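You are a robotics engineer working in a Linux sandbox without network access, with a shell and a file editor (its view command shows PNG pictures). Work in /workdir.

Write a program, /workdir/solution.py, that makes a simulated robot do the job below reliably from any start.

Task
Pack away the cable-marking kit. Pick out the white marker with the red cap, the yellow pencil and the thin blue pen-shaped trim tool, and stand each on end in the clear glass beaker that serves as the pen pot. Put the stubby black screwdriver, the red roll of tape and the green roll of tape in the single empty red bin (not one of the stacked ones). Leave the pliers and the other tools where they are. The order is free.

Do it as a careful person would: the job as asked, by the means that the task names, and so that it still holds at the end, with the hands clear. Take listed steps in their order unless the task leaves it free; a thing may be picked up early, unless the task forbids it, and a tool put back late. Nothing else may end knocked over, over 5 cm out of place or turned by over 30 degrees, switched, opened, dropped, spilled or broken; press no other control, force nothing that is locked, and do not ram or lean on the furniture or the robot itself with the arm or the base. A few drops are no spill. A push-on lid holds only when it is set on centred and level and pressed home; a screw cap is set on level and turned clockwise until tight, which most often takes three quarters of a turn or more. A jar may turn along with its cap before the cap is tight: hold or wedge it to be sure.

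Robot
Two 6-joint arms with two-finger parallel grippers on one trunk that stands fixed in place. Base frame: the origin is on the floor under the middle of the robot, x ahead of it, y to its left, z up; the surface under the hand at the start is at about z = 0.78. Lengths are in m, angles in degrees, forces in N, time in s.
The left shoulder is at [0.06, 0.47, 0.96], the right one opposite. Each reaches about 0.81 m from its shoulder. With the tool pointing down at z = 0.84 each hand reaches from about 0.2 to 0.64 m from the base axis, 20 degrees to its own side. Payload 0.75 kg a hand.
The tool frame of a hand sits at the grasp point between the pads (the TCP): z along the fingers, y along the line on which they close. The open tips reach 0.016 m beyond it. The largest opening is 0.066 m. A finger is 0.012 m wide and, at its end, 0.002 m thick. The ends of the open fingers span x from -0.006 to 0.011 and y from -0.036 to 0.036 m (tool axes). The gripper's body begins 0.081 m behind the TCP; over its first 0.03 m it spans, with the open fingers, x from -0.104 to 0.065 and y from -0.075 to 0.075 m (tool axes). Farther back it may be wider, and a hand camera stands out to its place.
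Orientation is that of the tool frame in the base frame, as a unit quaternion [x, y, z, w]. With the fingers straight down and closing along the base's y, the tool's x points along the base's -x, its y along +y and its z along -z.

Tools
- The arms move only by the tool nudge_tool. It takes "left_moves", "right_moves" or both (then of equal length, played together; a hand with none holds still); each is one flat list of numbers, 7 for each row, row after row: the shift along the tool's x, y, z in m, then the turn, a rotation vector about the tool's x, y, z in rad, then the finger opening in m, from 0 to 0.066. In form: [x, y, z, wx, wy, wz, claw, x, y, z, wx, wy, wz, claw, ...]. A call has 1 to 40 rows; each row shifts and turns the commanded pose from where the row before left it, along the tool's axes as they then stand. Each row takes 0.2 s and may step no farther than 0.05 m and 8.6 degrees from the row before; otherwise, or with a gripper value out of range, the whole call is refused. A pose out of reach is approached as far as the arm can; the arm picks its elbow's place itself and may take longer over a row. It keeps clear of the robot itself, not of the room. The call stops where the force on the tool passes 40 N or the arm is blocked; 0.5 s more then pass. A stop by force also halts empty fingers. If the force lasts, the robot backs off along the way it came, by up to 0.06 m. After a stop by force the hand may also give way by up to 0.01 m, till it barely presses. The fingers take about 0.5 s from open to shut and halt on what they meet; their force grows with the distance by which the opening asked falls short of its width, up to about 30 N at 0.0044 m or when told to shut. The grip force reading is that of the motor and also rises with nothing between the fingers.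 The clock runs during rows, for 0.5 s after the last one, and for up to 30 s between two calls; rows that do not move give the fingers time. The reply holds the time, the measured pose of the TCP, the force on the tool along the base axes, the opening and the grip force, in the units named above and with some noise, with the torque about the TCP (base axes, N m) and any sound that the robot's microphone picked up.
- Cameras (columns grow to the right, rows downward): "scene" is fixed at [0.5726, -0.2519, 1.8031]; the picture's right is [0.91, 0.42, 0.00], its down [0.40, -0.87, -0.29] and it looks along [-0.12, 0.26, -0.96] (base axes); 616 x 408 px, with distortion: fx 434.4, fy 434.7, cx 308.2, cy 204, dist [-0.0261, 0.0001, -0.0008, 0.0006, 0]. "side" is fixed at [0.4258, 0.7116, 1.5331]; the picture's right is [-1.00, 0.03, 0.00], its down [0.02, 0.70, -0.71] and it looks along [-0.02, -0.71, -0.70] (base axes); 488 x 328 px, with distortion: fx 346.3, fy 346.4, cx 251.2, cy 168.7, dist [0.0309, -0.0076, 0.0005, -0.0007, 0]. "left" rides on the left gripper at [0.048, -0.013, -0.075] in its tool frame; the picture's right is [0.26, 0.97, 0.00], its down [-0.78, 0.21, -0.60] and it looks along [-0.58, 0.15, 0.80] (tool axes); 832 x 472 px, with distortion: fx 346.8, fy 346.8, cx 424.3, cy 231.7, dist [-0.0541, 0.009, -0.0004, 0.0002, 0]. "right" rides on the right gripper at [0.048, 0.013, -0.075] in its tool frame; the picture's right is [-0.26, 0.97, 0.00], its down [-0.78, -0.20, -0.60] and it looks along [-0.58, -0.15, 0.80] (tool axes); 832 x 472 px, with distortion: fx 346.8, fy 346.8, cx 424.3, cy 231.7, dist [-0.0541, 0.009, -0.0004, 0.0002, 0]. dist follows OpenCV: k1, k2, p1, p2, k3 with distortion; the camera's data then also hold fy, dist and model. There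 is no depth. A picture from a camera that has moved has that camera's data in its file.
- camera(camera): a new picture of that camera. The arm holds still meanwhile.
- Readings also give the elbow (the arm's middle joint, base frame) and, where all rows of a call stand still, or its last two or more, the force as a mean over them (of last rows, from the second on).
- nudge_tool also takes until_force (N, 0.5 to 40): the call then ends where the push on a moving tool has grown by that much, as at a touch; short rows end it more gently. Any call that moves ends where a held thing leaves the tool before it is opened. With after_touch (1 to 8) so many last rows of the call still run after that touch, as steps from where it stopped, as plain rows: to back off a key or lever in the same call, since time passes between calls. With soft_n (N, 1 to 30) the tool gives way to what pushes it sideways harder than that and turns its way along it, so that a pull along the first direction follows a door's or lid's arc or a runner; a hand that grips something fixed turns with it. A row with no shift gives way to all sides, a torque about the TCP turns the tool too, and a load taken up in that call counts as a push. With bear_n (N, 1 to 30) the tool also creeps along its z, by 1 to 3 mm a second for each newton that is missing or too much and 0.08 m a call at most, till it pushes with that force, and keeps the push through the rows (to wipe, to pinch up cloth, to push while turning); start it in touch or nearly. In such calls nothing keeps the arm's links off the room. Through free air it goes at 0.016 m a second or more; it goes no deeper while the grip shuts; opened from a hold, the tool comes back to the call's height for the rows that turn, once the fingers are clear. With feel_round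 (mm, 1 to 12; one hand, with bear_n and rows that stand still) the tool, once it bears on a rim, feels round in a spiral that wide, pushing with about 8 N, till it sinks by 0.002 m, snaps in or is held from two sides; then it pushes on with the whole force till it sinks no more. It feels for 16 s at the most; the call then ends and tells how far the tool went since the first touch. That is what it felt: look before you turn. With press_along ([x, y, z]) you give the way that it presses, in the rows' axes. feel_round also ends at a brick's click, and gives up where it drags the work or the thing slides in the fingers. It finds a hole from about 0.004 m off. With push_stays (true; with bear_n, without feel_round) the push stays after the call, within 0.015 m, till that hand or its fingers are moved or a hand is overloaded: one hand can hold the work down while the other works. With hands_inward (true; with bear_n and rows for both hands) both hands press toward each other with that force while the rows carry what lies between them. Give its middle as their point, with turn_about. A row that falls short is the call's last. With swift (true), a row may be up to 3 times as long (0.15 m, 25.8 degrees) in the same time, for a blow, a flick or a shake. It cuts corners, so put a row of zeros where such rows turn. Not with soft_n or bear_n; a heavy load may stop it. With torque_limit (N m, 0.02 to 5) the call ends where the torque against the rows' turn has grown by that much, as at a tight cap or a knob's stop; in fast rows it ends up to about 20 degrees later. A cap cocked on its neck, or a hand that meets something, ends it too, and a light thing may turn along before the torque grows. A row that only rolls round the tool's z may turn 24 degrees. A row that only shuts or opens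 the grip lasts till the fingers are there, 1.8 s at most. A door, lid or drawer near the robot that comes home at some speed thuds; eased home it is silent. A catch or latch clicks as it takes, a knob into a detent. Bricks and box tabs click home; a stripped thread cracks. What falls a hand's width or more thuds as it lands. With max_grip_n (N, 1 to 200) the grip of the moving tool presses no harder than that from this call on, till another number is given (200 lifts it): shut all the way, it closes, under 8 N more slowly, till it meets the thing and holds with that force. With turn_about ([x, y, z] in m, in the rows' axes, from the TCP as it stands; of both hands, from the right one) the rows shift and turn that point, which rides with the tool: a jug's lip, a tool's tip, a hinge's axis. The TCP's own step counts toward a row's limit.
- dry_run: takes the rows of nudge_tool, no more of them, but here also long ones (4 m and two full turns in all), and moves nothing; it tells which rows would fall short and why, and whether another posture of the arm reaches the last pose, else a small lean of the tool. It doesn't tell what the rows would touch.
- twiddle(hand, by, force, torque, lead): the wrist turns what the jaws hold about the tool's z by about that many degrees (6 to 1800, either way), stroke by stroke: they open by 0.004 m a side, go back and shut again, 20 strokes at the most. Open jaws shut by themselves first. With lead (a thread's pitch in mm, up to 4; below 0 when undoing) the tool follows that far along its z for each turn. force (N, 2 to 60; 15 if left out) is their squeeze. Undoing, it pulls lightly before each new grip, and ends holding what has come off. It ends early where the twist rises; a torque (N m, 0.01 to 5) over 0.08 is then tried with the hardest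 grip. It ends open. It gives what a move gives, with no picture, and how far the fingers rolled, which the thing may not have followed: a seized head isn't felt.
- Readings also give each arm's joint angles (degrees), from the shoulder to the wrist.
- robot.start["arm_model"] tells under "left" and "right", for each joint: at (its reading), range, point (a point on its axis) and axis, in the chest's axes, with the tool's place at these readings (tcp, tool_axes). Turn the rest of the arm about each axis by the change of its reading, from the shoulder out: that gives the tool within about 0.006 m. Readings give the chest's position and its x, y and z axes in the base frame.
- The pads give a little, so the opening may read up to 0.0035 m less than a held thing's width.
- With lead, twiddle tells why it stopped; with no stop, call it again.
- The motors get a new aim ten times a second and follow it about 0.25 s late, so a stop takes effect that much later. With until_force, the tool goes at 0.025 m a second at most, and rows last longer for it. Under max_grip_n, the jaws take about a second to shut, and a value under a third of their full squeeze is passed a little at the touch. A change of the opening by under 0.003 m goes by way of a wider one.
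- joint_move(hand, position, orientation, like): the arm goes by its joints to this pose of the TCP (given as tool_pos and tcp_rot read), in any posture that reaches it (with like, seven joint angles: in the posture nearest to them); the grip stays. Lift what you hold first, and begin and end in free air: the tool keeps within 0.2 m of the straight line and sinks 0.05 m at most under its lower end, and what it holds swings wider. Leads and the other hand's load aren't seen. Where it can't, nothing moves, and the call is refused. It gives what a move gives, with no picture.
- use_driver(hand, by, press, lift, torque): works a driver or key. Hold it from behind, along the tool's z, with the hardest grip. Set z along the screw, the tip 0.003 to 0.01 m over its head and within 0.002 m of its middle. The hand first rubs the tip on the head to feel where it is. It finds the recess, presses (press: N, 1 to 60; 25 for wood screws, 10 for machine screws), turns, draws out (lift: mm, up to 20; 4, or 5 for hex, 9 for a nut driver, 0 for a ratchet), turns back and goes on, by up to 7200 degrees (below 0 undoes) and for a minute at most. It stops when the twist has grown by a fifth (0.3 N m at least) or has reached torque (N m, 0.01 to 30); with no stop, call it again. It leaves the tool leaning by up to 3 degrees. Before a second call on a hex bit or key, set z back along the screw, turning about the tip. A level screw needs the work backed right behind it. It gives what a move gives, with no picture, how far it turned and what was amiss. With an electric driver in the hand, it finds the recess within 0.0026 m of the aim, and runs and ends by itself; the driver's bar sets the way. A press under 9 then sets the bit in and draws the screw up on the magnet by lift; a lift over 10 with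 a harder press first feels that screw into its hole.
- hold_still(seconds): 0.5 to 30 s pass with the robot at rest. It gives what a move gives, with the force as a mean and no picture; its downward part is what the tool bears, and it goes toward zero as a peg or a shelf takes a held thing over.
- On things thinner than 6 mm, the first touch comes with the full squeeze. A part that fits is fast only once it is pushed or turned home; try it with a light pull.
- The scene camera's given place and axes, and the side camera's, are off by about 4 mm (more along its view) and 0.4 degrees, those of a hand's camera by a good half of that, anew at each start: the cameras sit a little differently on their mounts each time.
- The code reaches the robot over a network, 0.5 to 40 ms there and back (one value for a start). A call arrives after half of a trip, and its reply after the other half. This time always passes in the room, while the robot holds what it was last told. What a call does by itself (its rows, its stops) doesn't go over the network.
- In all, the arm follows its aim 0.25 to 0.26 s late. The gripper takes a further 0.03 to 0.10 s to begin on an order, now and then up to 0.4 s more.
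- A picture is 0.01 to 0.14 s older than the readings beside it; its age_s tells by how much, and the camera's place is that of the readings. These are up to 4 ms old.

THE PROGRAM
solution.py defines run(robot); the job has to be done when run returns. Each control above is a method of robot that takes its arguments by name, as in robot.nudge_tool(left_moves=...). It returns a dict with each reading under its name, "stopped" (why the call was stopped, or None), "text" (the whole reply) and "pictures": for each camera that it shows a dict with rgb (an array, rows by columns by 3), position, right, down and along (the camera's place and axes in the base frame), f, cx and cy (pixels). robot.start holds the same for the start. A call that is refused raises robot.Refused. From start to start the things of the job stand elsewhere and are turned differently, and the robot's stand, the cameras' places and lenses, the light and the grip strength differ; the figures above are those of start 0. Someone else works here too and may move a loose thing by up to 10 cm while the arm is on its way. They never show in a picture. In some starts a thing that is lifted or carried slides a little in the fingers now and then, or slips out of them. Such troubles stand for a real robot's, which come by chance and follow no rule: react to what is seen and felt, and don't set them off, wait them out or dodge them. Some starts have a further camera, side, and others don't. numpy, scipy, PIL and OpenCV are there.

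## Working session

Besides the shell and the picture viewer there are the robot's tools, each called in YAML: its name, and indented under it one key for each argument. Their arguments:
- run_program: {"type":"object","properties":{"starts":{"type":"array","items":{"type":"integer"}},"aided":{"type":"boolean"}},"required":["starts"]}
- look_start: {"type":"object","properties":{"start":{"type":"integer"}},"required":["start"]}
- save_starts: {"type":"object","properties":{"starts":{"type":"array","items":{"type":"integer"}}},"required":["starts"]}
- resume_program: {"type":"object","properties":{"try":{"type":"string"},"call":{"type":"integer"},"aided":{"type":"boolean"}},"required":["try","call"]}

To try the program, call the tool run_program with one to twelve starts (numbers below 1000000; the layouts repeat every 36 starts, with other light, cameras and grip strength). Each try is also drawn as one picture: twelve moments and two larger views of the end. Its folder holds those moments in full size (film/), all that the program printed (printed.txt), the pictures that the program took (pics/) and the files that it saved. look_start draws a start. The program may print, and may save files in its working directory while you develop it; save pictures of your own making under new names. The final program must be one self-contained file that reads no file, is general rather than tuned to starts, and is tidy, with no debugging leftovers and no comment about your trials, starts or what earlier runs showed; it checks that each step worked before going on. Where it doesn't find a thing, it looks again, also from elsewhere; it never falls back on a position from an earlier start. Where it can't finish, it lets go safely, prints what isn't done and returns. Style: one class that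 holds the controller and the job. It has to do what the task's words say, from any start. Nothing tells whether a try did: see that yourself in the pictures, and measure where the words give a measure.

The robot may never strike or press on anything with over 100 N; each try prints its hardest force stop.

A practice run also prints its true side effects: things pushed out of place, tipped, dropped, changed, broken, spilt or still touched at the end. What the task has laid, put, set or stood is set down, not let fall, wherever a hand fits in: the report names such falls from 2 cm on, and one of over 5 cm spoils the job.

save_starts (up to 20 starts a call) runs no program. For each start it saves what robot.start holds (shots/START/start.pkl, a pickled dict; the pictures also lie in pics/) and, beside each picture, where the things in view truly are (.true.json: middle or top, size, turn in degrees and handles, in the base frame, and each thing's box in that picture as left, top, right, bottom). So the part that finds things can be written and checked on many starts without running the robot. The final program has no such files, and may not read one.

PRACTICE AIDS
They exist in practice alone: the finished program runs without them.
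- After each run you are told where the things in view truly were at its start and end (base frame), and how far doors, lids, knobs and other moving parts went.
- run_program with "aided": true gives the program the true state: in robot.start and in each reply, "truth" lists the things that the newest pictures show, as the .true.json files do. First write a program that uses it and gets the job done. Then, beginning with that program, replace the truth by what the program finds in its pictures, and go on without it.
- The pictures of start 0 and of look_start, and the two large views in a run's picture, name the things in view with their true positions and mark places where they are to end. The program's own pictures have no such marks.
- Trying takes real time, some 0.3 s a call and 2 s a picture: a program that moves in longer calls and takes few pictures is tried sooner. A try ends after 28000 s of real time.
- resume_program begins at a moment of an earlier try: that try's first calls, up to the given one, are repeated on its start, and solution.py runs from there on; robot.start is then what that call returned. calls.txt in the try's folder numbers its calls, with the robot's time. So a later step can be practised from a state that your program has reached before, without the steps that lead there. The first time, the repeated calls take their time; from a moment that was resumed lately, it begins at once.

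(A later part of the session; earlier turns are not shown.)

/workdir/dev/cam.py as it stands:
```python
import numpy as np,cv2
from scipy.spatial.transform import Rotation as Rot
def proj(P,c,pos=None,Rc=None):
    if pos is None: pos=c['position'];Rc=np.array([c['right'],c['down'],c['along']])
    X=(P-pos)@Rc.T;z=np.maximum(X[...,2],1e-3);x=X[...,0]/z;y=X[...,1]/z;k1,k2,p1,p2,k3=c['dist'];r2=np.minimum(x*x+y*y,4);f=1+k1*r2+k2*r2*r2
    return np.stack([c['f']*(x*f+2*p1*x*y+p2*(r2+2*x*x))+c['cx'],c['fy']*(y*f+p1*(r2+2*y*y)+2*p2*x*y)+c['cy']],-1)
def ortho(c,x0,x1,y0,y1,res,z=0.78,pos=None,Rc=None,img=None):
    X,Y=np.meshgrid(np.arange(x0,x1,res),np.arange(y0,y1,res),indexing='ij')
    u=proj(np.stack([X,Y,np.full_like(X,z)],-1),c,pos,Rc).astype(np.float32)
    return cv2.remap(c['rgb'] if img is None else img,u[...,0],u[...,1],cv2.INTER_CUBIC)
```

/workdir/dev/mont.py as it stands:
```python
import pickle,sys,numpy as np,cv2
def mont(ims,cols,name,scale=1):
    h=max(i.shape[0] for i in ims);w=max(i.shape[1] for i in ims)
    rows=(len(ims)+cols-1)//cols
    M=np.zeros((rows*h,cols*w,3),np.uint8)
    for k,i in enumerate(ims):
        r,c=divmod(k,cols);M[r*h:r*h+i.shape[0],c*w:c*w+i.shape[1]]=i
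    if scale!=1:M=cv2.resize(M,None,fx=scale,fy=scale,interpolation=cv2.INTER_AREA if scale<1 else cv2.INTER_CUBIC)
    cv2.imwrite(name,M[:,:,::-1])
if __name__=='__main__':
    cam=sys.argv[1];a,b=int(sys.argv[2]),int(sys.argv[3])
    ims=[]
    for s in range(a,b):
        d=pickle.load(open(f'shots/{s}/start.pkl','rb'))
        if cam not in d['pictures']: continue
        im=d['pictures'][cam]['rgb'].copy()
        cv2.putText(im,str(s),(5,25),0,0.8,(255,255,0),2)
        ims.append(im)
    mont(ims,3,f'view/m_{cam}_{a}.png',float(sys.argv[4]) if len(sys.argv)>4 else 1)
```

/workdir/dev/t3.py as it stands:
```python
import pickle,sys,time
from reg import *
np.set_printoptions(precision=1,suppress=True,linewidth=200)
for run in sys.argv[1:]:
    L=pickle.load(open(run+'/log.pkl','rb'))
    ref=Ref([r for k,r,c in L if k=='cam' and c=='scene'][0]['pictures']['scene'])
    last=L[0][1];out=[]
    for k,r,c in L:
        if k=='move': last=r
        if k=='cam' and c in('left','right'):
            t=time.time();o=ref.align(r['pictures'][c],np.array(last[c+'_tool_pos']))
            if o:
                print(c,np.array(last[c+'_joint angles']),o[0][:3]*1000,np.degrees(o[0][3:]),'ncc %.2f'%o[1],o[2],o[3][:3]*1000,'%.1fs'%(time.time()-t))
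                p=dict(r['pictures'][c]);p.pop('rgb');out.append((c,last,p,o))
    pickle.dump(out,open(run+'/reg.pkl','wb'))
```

run_program:
  starts: [8]
  aided: true

```text
start 8: the program ran to its end; ended at 90 s after 53 calls; force stops 0; side effects: none; picture: runs/006_start8/film.png
truly, at the start (base frame, m): marker pen middle [0.587, 0.233, 0.789], turned 91.0 degrees; lab beaker middle [0.496, 0.14, 0.827], turned 80.0 degrees; pencil middle [0.426, 0.327, 0.783], turned -161.0 degrees; trim tool middle [0.472, 0.001, 0.783], turned -137.0 degrees; stubby screwdriver middle [0.441, -0.193, 0.796], turned -62.0 degrees; stacking parts bin middle [0.59, -0.043, 0.82], turned 3.0 degrees; insulating tape middle [0.592, -0.28, 0.789], turned 123.0 degrees; insulating tape middle [0.72, 0.253, 0.789], turned 179.0 degrees
truly, at the end (base frame, m): marker pen middle [0.587, 0.233, 0.789], turned 91.0 degrees; lab beaker middle [0.496, 0.14, 0.827], turned 80.0 degrees; pencil middle [0.426, 0.327, 0.783], turned -161.0 degrees; trim tool middle [0.472, 0.001, 0.783], turned -137.0 degrees; stubby screwdriver middle [0.441, -0.193, 0.796], turned -62.0 degrees; stacking parts bin middle [0.59, -0.043, 0.82], turned 3.0 degrees; insulating tape middle [0.592, -0.28, 0.789], turned 123.0 degrees; insulating tape middle [0.72, 0.253, 0.789], turned 179.0 degrees; nine volt battery middle [0.71, -0.12, 0.804], turned -102.0 degrees; pliers middle [0.773, 0.128, 0.788], turned 18.0 degrees; cross screwdriver middle [0.78, 0.01, 0.795], turned -28.0 degrees
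 -0.4] [23.6, 20.8, 2.7]
right 8 18.5 None [ 40.5  40.8  57.8   3.6  46.6 128.8] [ 0.   2.1  0.4  0.1 -0.2 -0.2] [17.0, 14.4, -0.2]
right 21 23.2 None [37.1 27.  86.7  0.  66.3 -7.9] [ 0.1  2.6  0.   0.2 -0.2  0.2] [14.2, 11.9, -5.0]
right 15 26.8 None [ 37.1  27.   86.7   0.   66.3 -97.9] [-0.1  2.4  0.1  0.2 -0.  -0.1] [6.4, 6.6, -4.6]
right 16 30.5 None [21.2 39.  65.6  0.  75.4  1.2] [ 0.2  0.4  0.7  0.  -0.2 -0.4] [-20.5, -7.4, -1.5]
right 4 31.9 None [20.1 47.  54.8  0.  78.2  0.1] [ 0.2  0.1  1.2  0.  -0.4  0. ] [-24.2, -7.8, -0.9]
right 14 35.2 None [ 26.6   4.9  95.5   0.   79.6 -13.4] [-0.2  2.1 -0.2  0.   0.1  0.3] [15.5, 7.0, 1.4]
left 22 40.1 None [39.4 30.7 60.7 -0.  88.5 -0.6] [-0.2  0.2  1.2  0.  -0.1  0.4] [-14.1, 12.8, -3.9]
left 15 43.7 None [ 39.3  16.6  85.5   0.3  57.9 -90.8] [ 0.   2.3  0.1 -0.3  0.2  0.4] [14.8, -12.5, 1.1]
left 21 48.4 None [23.6 18.7 95.9 -0.  65.3 43.6] [ 0.2  0.3 -0.   0.   0.1 -0.4] [-2.3, 0.3, 1.8]
left 15 52.0 None [47.3 38.6 43.3 -0.  98.1  2.3] [-0.2  0.2  1.1  0.  -0.3  0.2] [-7.7, 10.5, -3.0]
left 5 53.5 None [47.3 38.2 57.5 -0.  84.4  2.3] [-0.1  0.5 -0.3  0.   0.3  0.1] [3.5, -1.8, 6.1]
right 12 56.4 None [ 63.5   4.2 110.7 -37.   19.9  45.5] [-0.3  1.9 -0.   0.4  0.1 -0.6] [7.9, 14.6, -1.5]
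left 15 60.1 None [47.3 38.2 57.5 -0.  84.4 92.3] [ 0.   0.6  0.6 -0.1 -0.4 -0.1] [-2.1, 2.1, 1.3]
left 15 63.7 None [ 47.3  41.2  32.6  -0.  106.1   2.3] [ 0.   0.7  0.9 -0.1 -0.1  0.3] [-16.8, 19.1, -10.3]
right 6 65.4 None [57.6  0.9 97.8 -7.5 46.9 13.1] [-0.2  1.8  1.1  0.3 -0.3 -0.3] [-1.2, 2.1, -9.1]
left 24 70.7 None [ 47.3   9.7 120.6  -0.  -25.3  -0. ] [ 0.2  2.3 -0.1  1.2  0.4 -1. ] [9.6, -8.4, -4.6]
left 6 72.5 None [ 47.3  24.9 123.4  -0.  -43.3  -0. ] [ 0.3  0.3  0.1  0.8  0.2 -0.6] [0.7, -3.4, 6.6]
left 6 74.3 None [ 47.3   9.7 120.6  -0.  -25.3  -0. ] [ 0.2  2.2  0.8  0.7 -0.2 -0.5] [0.0, -0.6, -9.1]
left 9 76.6 None [ 47.3   8.4 105.1  -0.   16.5   0. ] [ 0.   2.3  0.9 -0.2 -0.2  0.6] [0.6, 0.5, -8.6]
left 4 77.9 None [47.3 11.1 96.4 -0.  32.6  0. ] [ 0.   0.3  0.6  0.2  0.  -0.3] [-7.3, 7.0, -1.3]
left 4 79.2 None [47.3 15.4 86.2 -0.  48.4  0. ] [ 0.1  0.3  0.7 -0.4  0.   0.5] [-11.7, 12.1, -4.0]
left 4 80.6 None [47.3 21.2 74.6 -0.  64.2  0. ] [ 0.1  0.2  1.  -0.3 -0.4  0.6] [-12.3, 12.9, -5.8]
left 18 84.7 None [ 52.9  10.3 119.6  33.1 -28.5 -25.7] [ 0.1  2.2 -0.   1.   0.1 -0.7] [10.6, -9.5, -5.6]
left 24 90.0 None [ 47.3  38.6  43.3  -0.   98.1 -20. ] [0.1 0.8 0.  0.1 0.1 0.1] [-9.1, 8.9, -4.2]
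```

```bash
cd /workdir; python3 - <<'E'
import pickle,sys,glob
sys.path.insert(0,'dev')
from mont import mont
L=pickle.load(open(sorted(glob.glob('runs/*start8/log.pkl'))[-1],'rb'))
ims=[r['pictures'][c]['rgb'] for k,r,c in L if k=='cam']
print([c for k,r,c in L if k=='cam'])
mont(ims[1:9],2,'view/a.png',1)
mont([ims[i] for i in (13,15,16,17,18,19,20,21,22,23)],2,'view/b.png',0.85)
E
```

```text
['scene', 'right', 'right', 'right', 'right', 'right', 'right', 'right', 'right', 'left', 'left', 'left', 'left', 'right', 'left', 'right', 'left', 'right', 'scene', 'side', 'left', 'right', 'scene', 'side']
```

View /workdir/view/a.png

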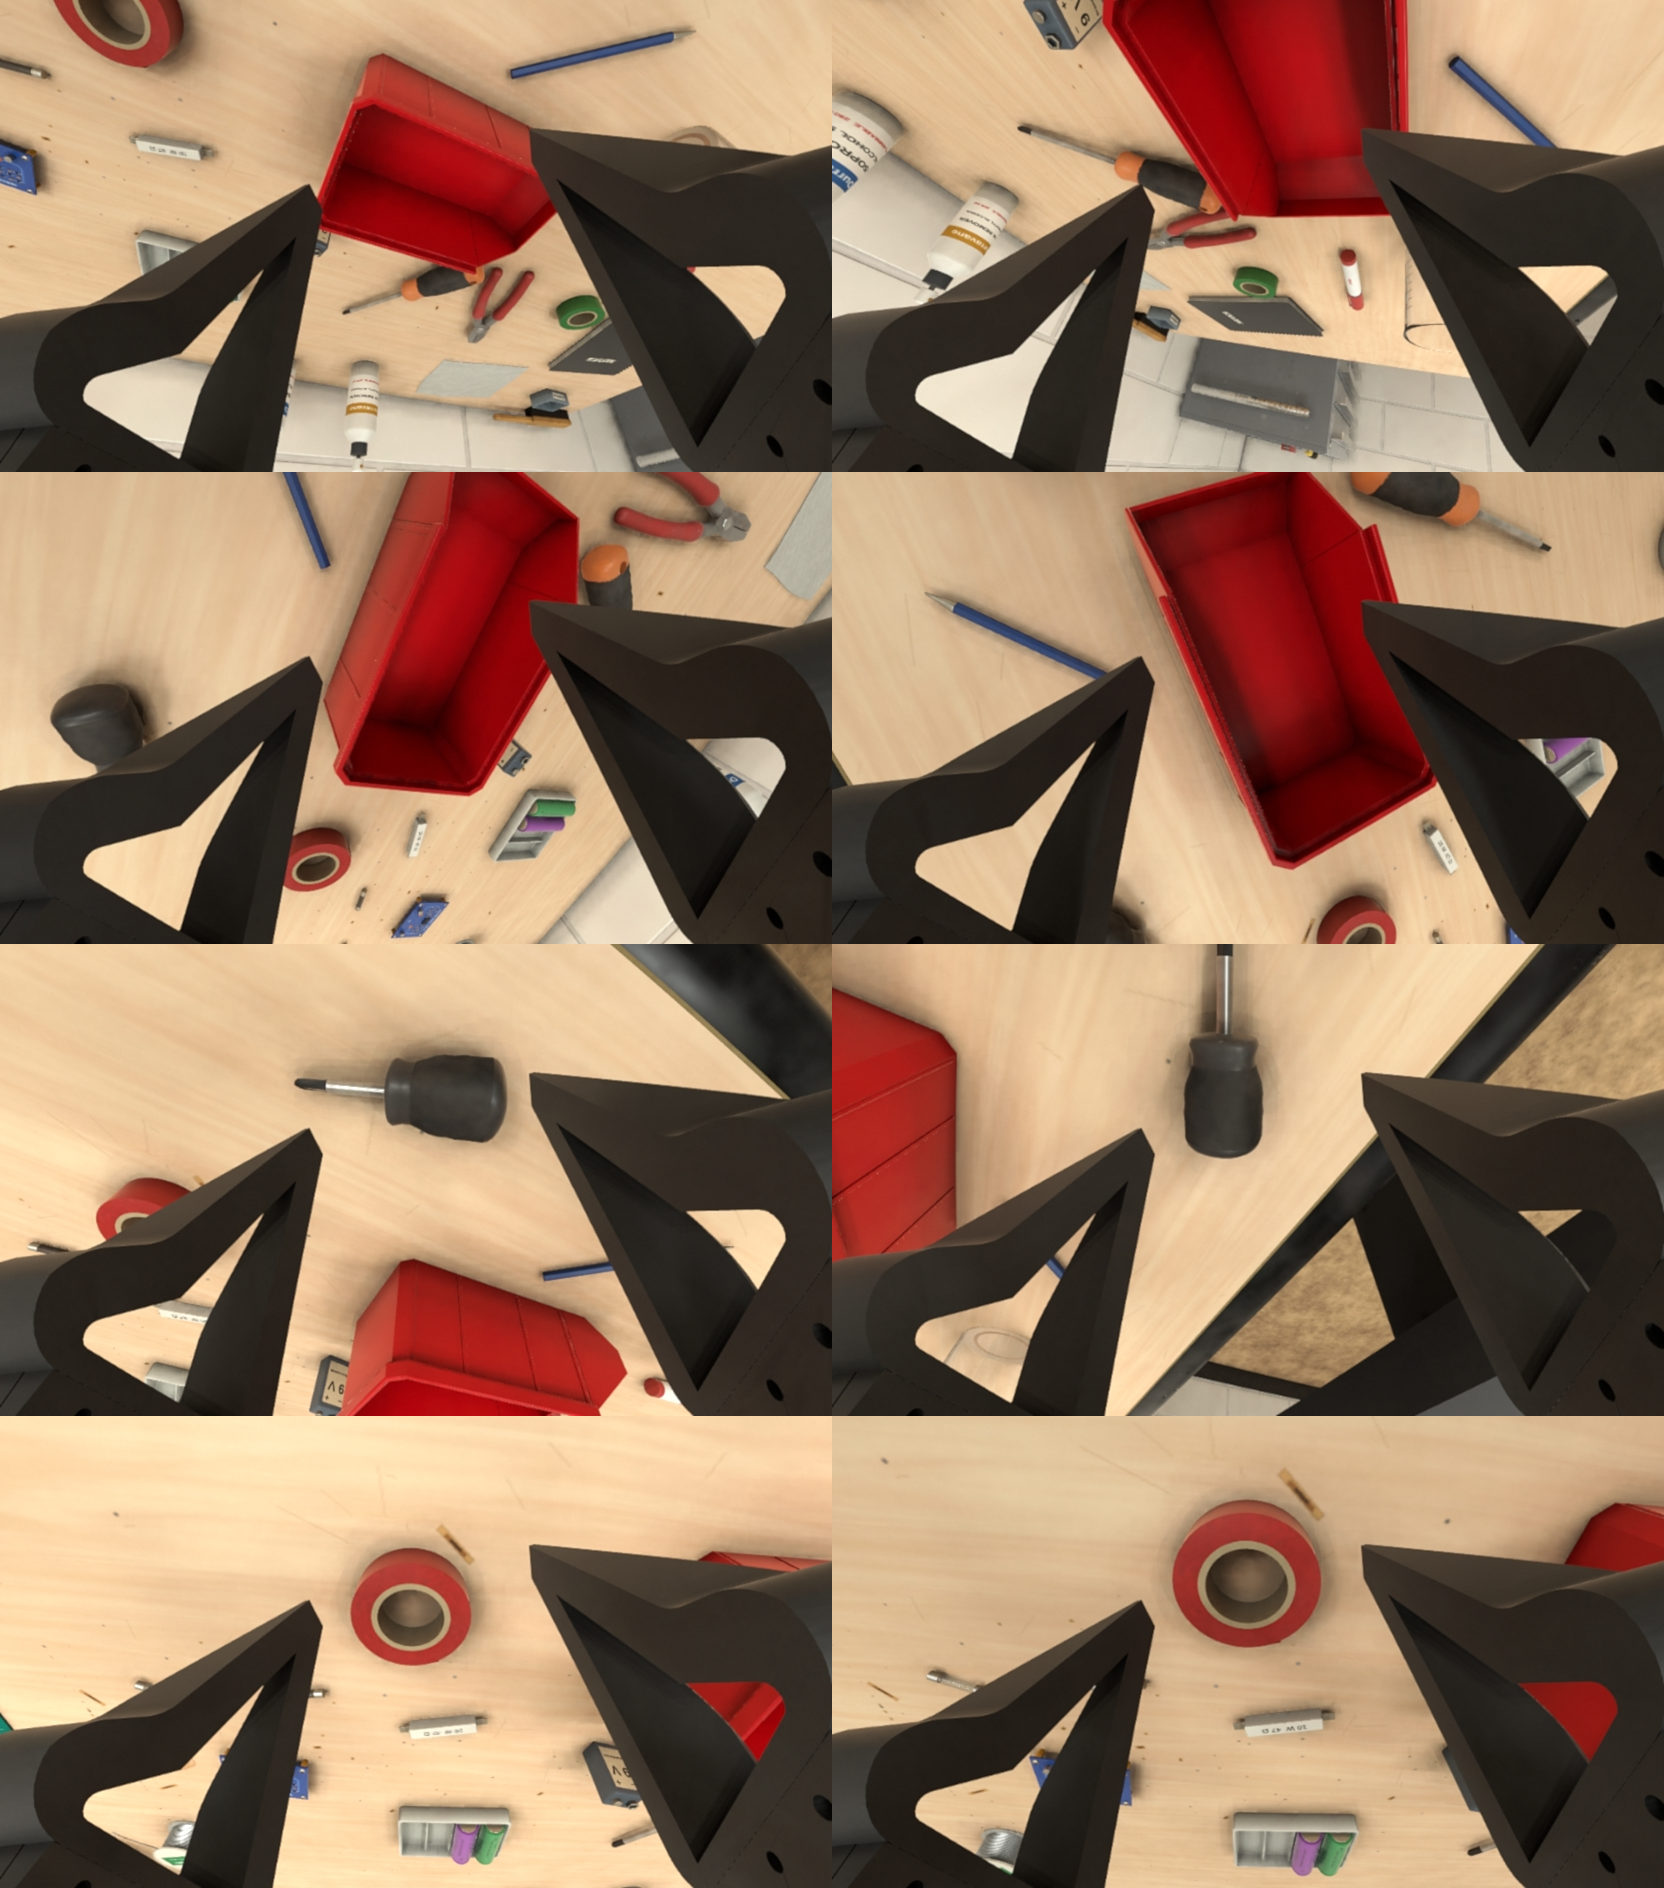

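View /workdir/view/b.png

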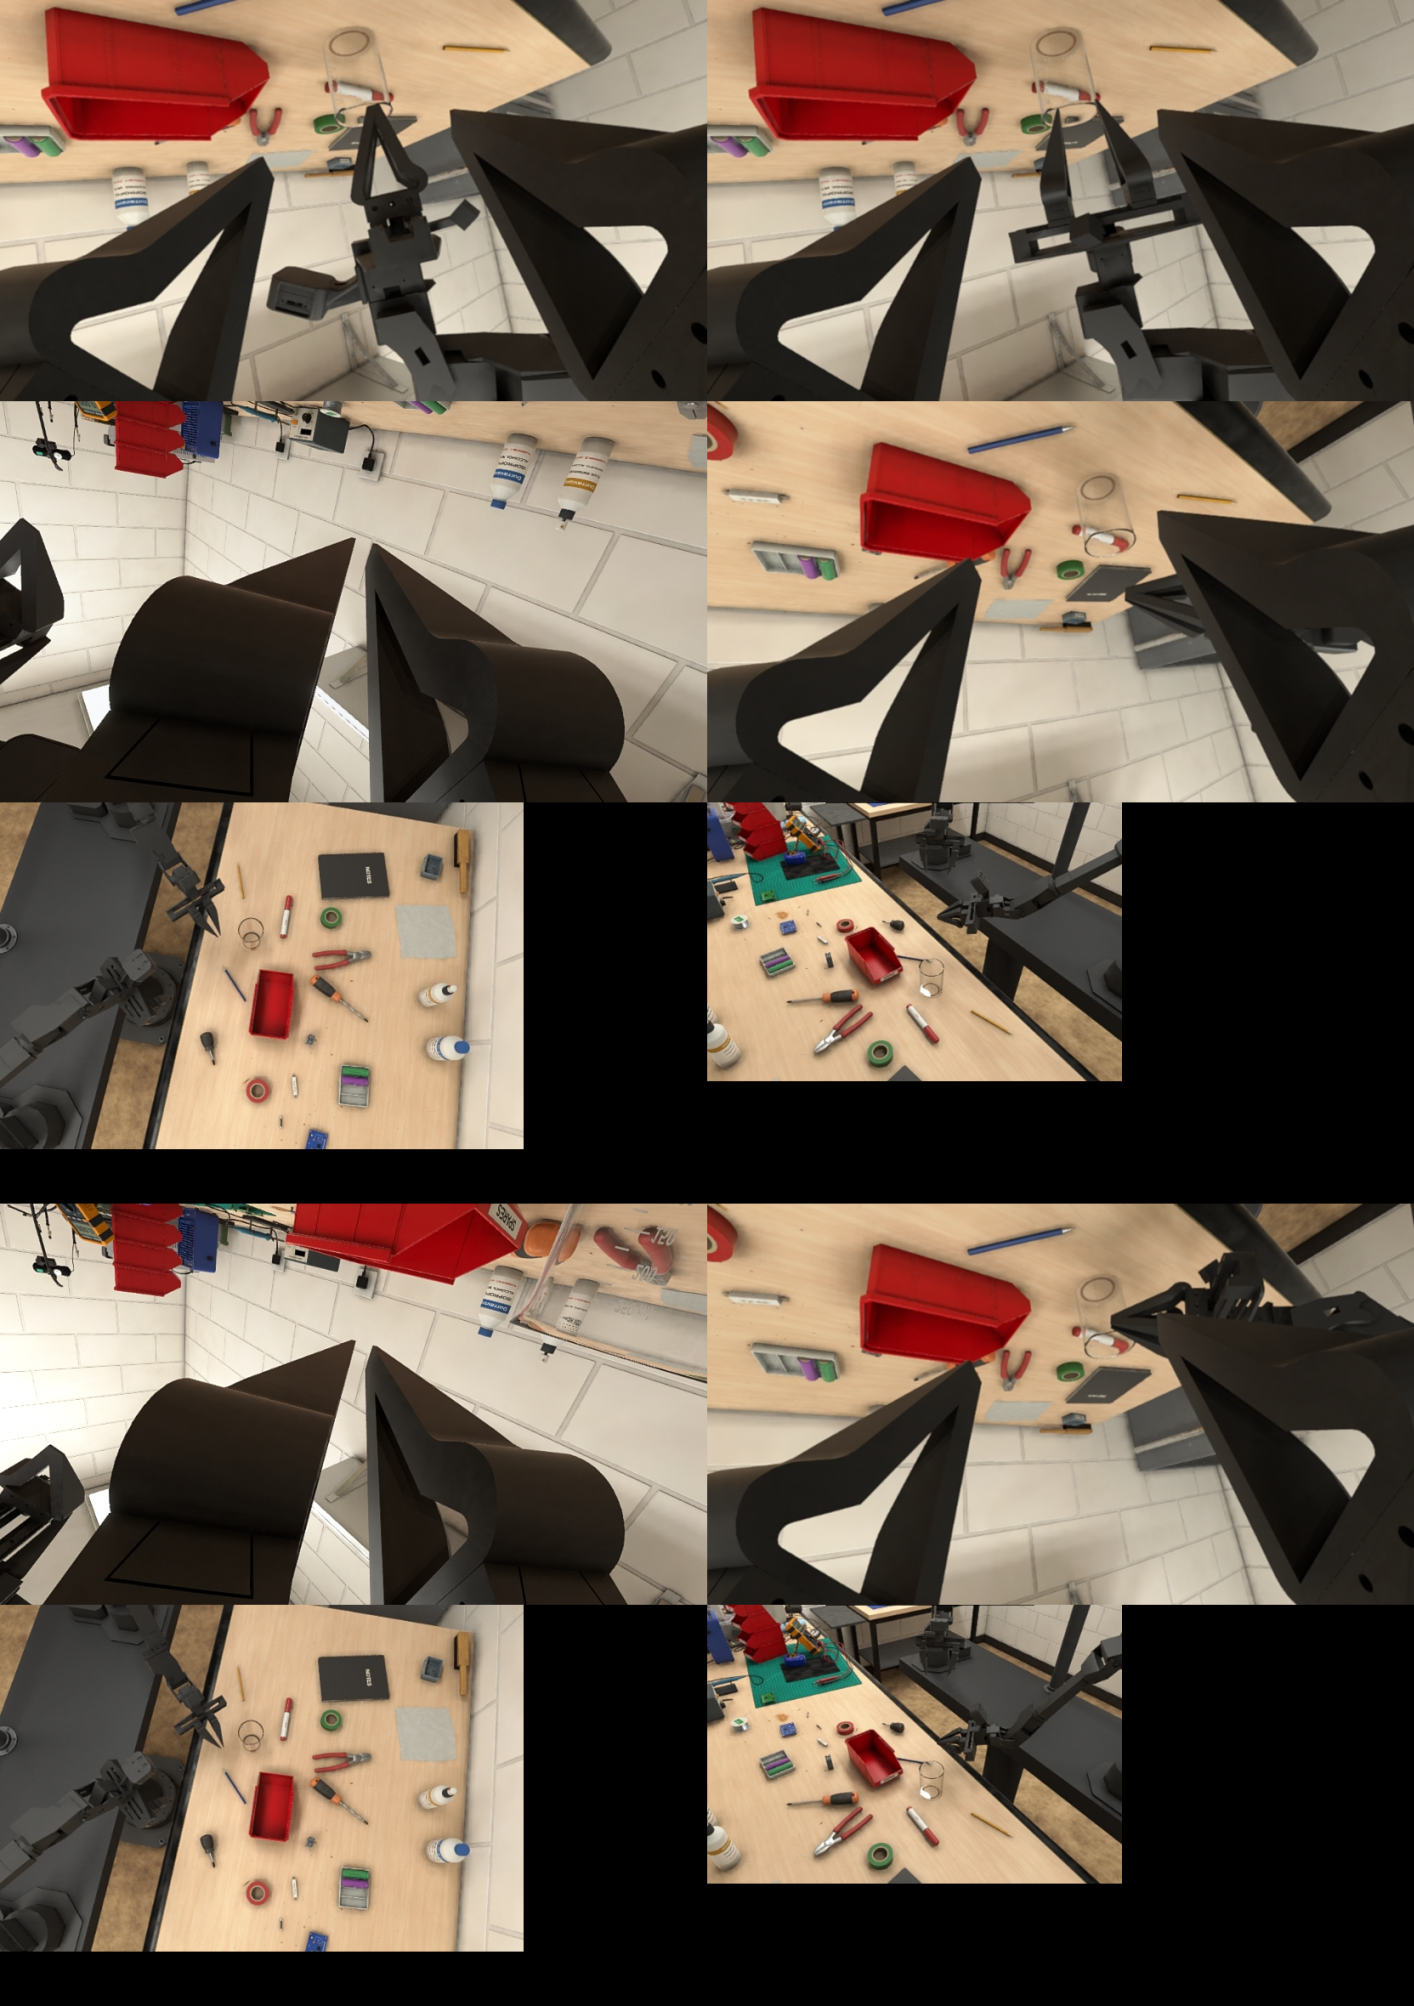

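```bash
cd /workdir; python3 dev/t3.py runs/006_start8 | cut -c1-150; cat > dev/t6.py <<'E'
import pickle,sys
from ik import *
from cam import *
from mont import mont
L=pickle.load(open('runs/006_start8/log.pkl','rb'))
pics=[r['pictures'][c] for k,r,c in L if k=='cam' and c in('left','right')]
D=pickle.load(open('runs/006_start8/reg.pkl','rb'))
def get(i):
    c=pics[i];d=[d for d in D if np.allclose(d[2]['position'],c['position'])][-1 if i in(13,14) else 0]
    d=[d for d in D if np.allclose(d[2]['position'],c['position']) and np.allclose(d[2]['right'],c['right']) and d[2]['age_s']==c['age_s']][0]
    return c,d[3][4],d[3][5],d
def grid(c,pos,Rc,o,ea,eb,ra,rb,res=0.0004):
    A,B=np.meshgrid(np.arange(*ra,res),np.arange(*rb,res))
    u=proj(o+A[...,None]*ea+B[...,None]*eb,c,pos,Rc).astype(np.float32)
    im=cv2.remap(c['rgb'],u[...,0],u[...,1],cv2.INTER_CUBIC);im=(255*(im/255.)**.55).astype(np.uint8);g=im.copy()
    for a in np.arange(np.ceil(ra[0]*100-1e-6),ra[1]*100):
        x=int(round((a/100-ra[0])/res));cv2.line(g,(x,0),(x,9999),(0,255,255) if a%5 else (0,0,255),1)
        if a%2==0:cv2.putText(im,'%d'%a,(x-5,12),0,.4,(0,0,255))
    for b in np.arange(np.ceil(rb[0]*100-1e-6),rb[1]*100):
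        y=int(round((b/100-rb[0])/res));cv2.line(g,(0,y),(9999,y),(0,255,255) if b%5 else (0,0,255),1)
        if b%2==0:cv2.putText(im,'%d'%b,(0,y+4),0,.4,(0,0,255))
    return cv2.addWeighted(im,.7,g,.3,0)
if __name__=='__main__':
    ims=[]
    for il,ir,ax in((11,12,0),(13,14,1)):
        c,pos,Rc,d=get(il);x=d[3][0];p=np.array(d[1]['left_tool_pos'])+x[:3];R=Rot.from_rotvec(x[3:]).as_matrix()@Rot.from_quat(d[1]['left_tcp_rot']).as_matrix()
        c,pos,Rc,d=get(ir);print(R.T@(pos-p))
        ims.append(grid(c,pos,Rc,p,R[:,ax],R[:,2],(-.13,.13),(-.24,.04)))
    mont(ims,2,'view/a.png',1.3)
E
python3 dev/t6.py
```

```text
right [36.7 41.7  0.  45.5  1.5 84.4 -7.8] [-9.3  1.   5.1] [ 0.2 -1.2 -0.9] ncc 0.86 26431 [0.5 0.9 0.6] 3.1s
right [ 34.1  46.2   0.   47.3   5.   62.9 -57.4] [-9.1 -1.4  4.8] [ 0.2 -1.1 -0.9] ncc 0.89 8189 [1.6 1.6 0.8] 1.2s
right [41.8 43.1  0.  51.8  1.6 63.3 86.2] [-7.3  4.4  6.8] [ 0.2 -1.  -0.7] ncc 0.87 15779 [0.7 1.  0.7] 1.7s
right [ 40.5  42.9   0.   58.2   3.7  46.4 128.6] [-6.3  2.3  7.4] [ 0.5 -0.8 -0.6] ncc 0.84 18918 [0.6 0.9 0.4] 1.7s
right [37.2 29.6  0.  86.7  0.2 66.1 -7.7] [-10.4   1.8   4.7] [ 0.1 -1.1 -0.7] ncc 0.79 15299 [0.7 1.4 1.1] 1.0s
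right [ 37.   29.4   0.   86.8   0.2  66.3 -98. ] [-7.8 -2.4  3.2] [ 1.  -0.6 -0.6] ncc 0.75 10197 [1.9 1.6 1. ] 1.2s
right [21.4 39.4  0.  66.3  0.  75.2  0.8] [-9.4 -0.2  3.6] [-0.3 -1.3 -0.6] ncc 0.87 18170 [0.4 1.  1. ] 1.4s
right [20.3 47.1  0.  56.   0.  77.8  0.1] [-9.4 -1.1  2.9] [-0.3 -1.6 -0.5] ncc 0.77 13271 [0.4 1.1 1.1] 1.1s
left [39.2 30.9  0.  61.9  0.  88.4 -0.2] [-10.6  -1.8   2.5] [-3.4 -0.3 -1.7] ncc 0.82 28453 [0.5 0.8 0.7] 2.9s
left [ 39.3  18.9   0.   85.6   0.   58.1 -90.4] [-5.8 -0.2  5.8] [-3.  -1.  -1.1] ncc 0.86 20246 [0.9 1.2 1.4] 1.9s
left [23.8 19.   0.  95.9  0.  65.4 43.2] [-7.8 -3.1  2.1] [-3.1 -1.1 -0.9] ncc 0.84 27586 [0.4 0.8 0.7] 1.3s
left [47.2 38.7  0.  57.2  0.  84.7  2.4] [-12.2  -2.8   2.6] [-3.4  0.  -1.6] ncc 0.82 16136 [0.6 1.4 1. ] 1.6s
right [ 63.2   6.1   0.  110.7 -36.6  20.   44.9] [ 6.4 -1.1 -2.3] [ 0.3  1.5 -4. ] ncc 0.44 1026 [8.9 8.6 8.6] 1.3s
left [47.3 38.8  0.  58.1 -0.1 84.  92.2] [-12.7  -5.3   1.1] [-3.4  0.1 -1.6] ncc 0.77 11055 [1.4 1.9 1.6] 1.5s
right [ 63.2   6.    0.  110.8 -36.6  19.9  44.9] [-1.5  1.8  1.9] [1.  0.1 1.8] ncc 0.54 532 [10.7 10.6 10.3] 1.2s
right [57.4  2.6  0.  98.6 -7.2 46.7 12.8] [-13.1   2.7   6.6] [ 0.9 -1.  -0.5] ncc 0.81 25575 [0.8 1.5 1.4] 1.6s
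right [57.4  2.5  0.  98.6 -7.2 46.7 12.8] [-12.6   5.8   6.6] [ 0.7 -1.  -0.7] ncc 0.73 15428 [0.9 2.2 1.9] 2.1s
[-0.02086495 -0.22989353 -0.05670443]
[ 0.23278491 -0.02356718 -0.06637683]
```

View /workdir/view/a.png

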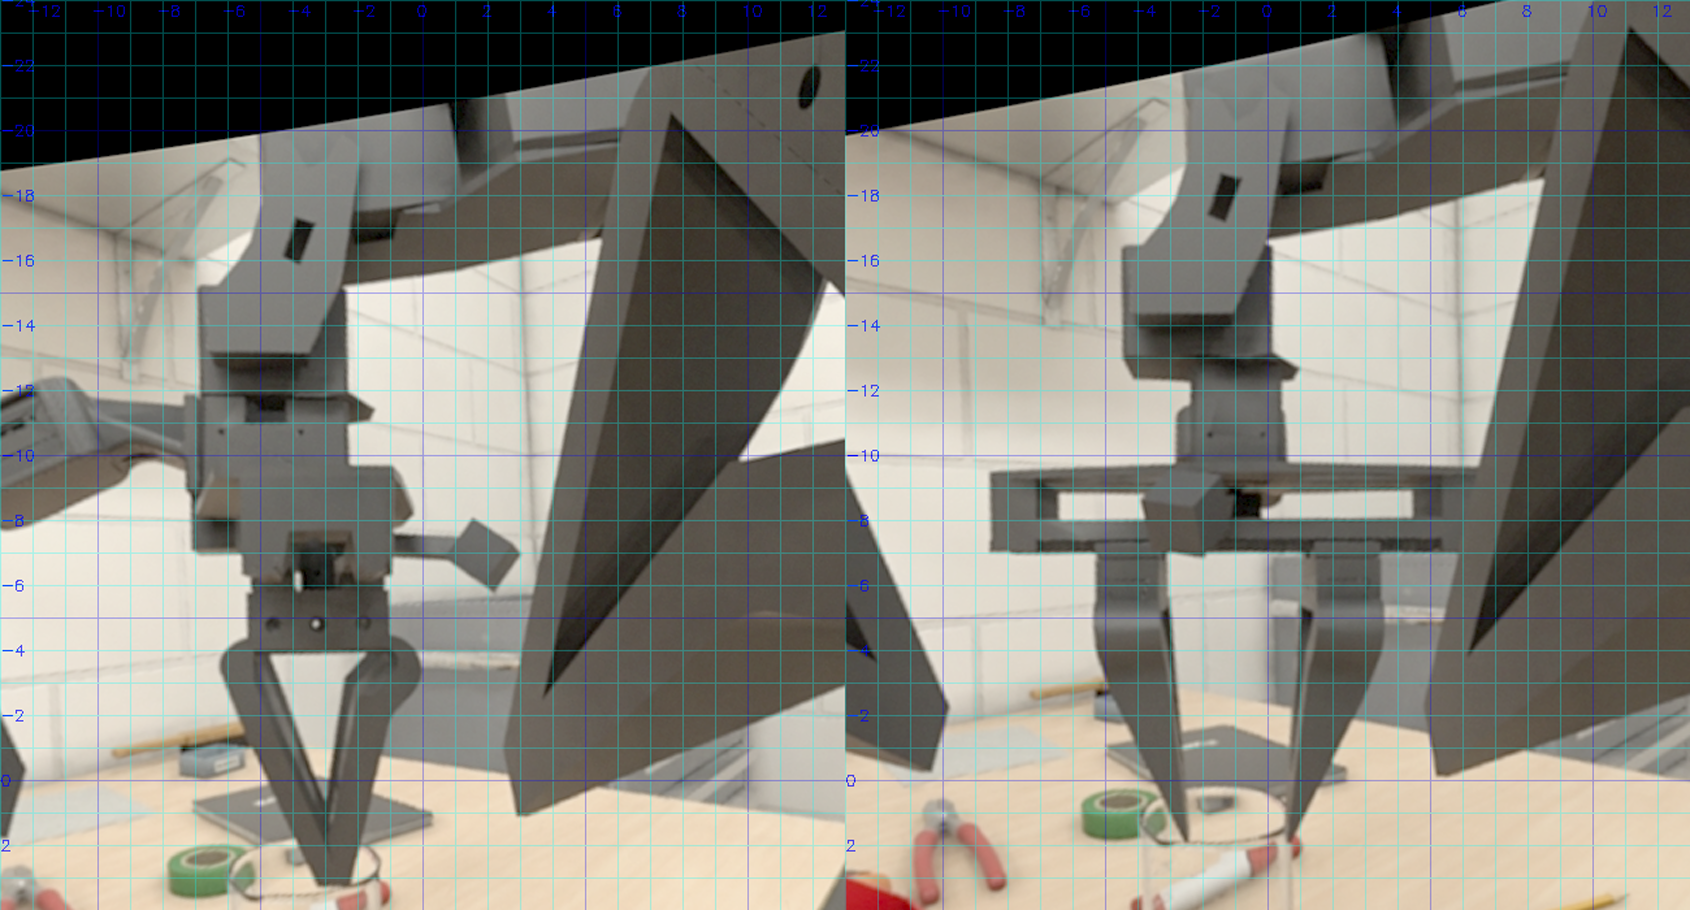

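```bash
cd /workdir; cat > dev/t7.py <<'E'
from t6 import *
ims=[]
for il,ir,ax in((11,12,0),(13,14,1)):
    c,pos,Rc,d=get(il);x=d[3][0];p=np.array(d[1]['left_tool_pos'])+x[:3];R=Rot.from_rotvec(x[3:]).as_matrix()@Rot.from_quat(d[1]['left_tcp_rot']).as_matrix()
    c,pos,Rc,d=get(ir);pv=np.array(d[1]['right_tool_pos']);E=Rot.from_rotvec(np.radians([1.,-1,-.3])).as_matrix()
    pos=E@(c['position']-pv)+pv+[-.013,.003,.0066];Rc=np.array([c['right'],c['down'],c['along']])@E.T
    ims.append(grid(c,pos,Rc,p-(R[:,1]*.017 if ax==0 else 0),R[:,ax],R[:,2],(-.11,.08),(-.14,.03),res=.00025))
mont(ims,2,'view/a.png',1)
ims=[]
y=np.radians(3);ex=np.array([np.cos(y),np.sin(y),0]);ey=np.array([-ex[1],ex[0],0]);o=np.array([.59-.004,-.043+.002,0])
for i,z in((3,.859),(3,.785),(2,.859),(0,.859)):
    c,pos,Rc,d=get(i);ims.append(grid(c,pos,Rc,o+[0,0,z],ex,-ey,(-.08,.08),(-.11,.11),res=.00035))
mont(ims,4,'view/b.png',1)
E
python3 dev/t7.py
```

```text
(no output)
```

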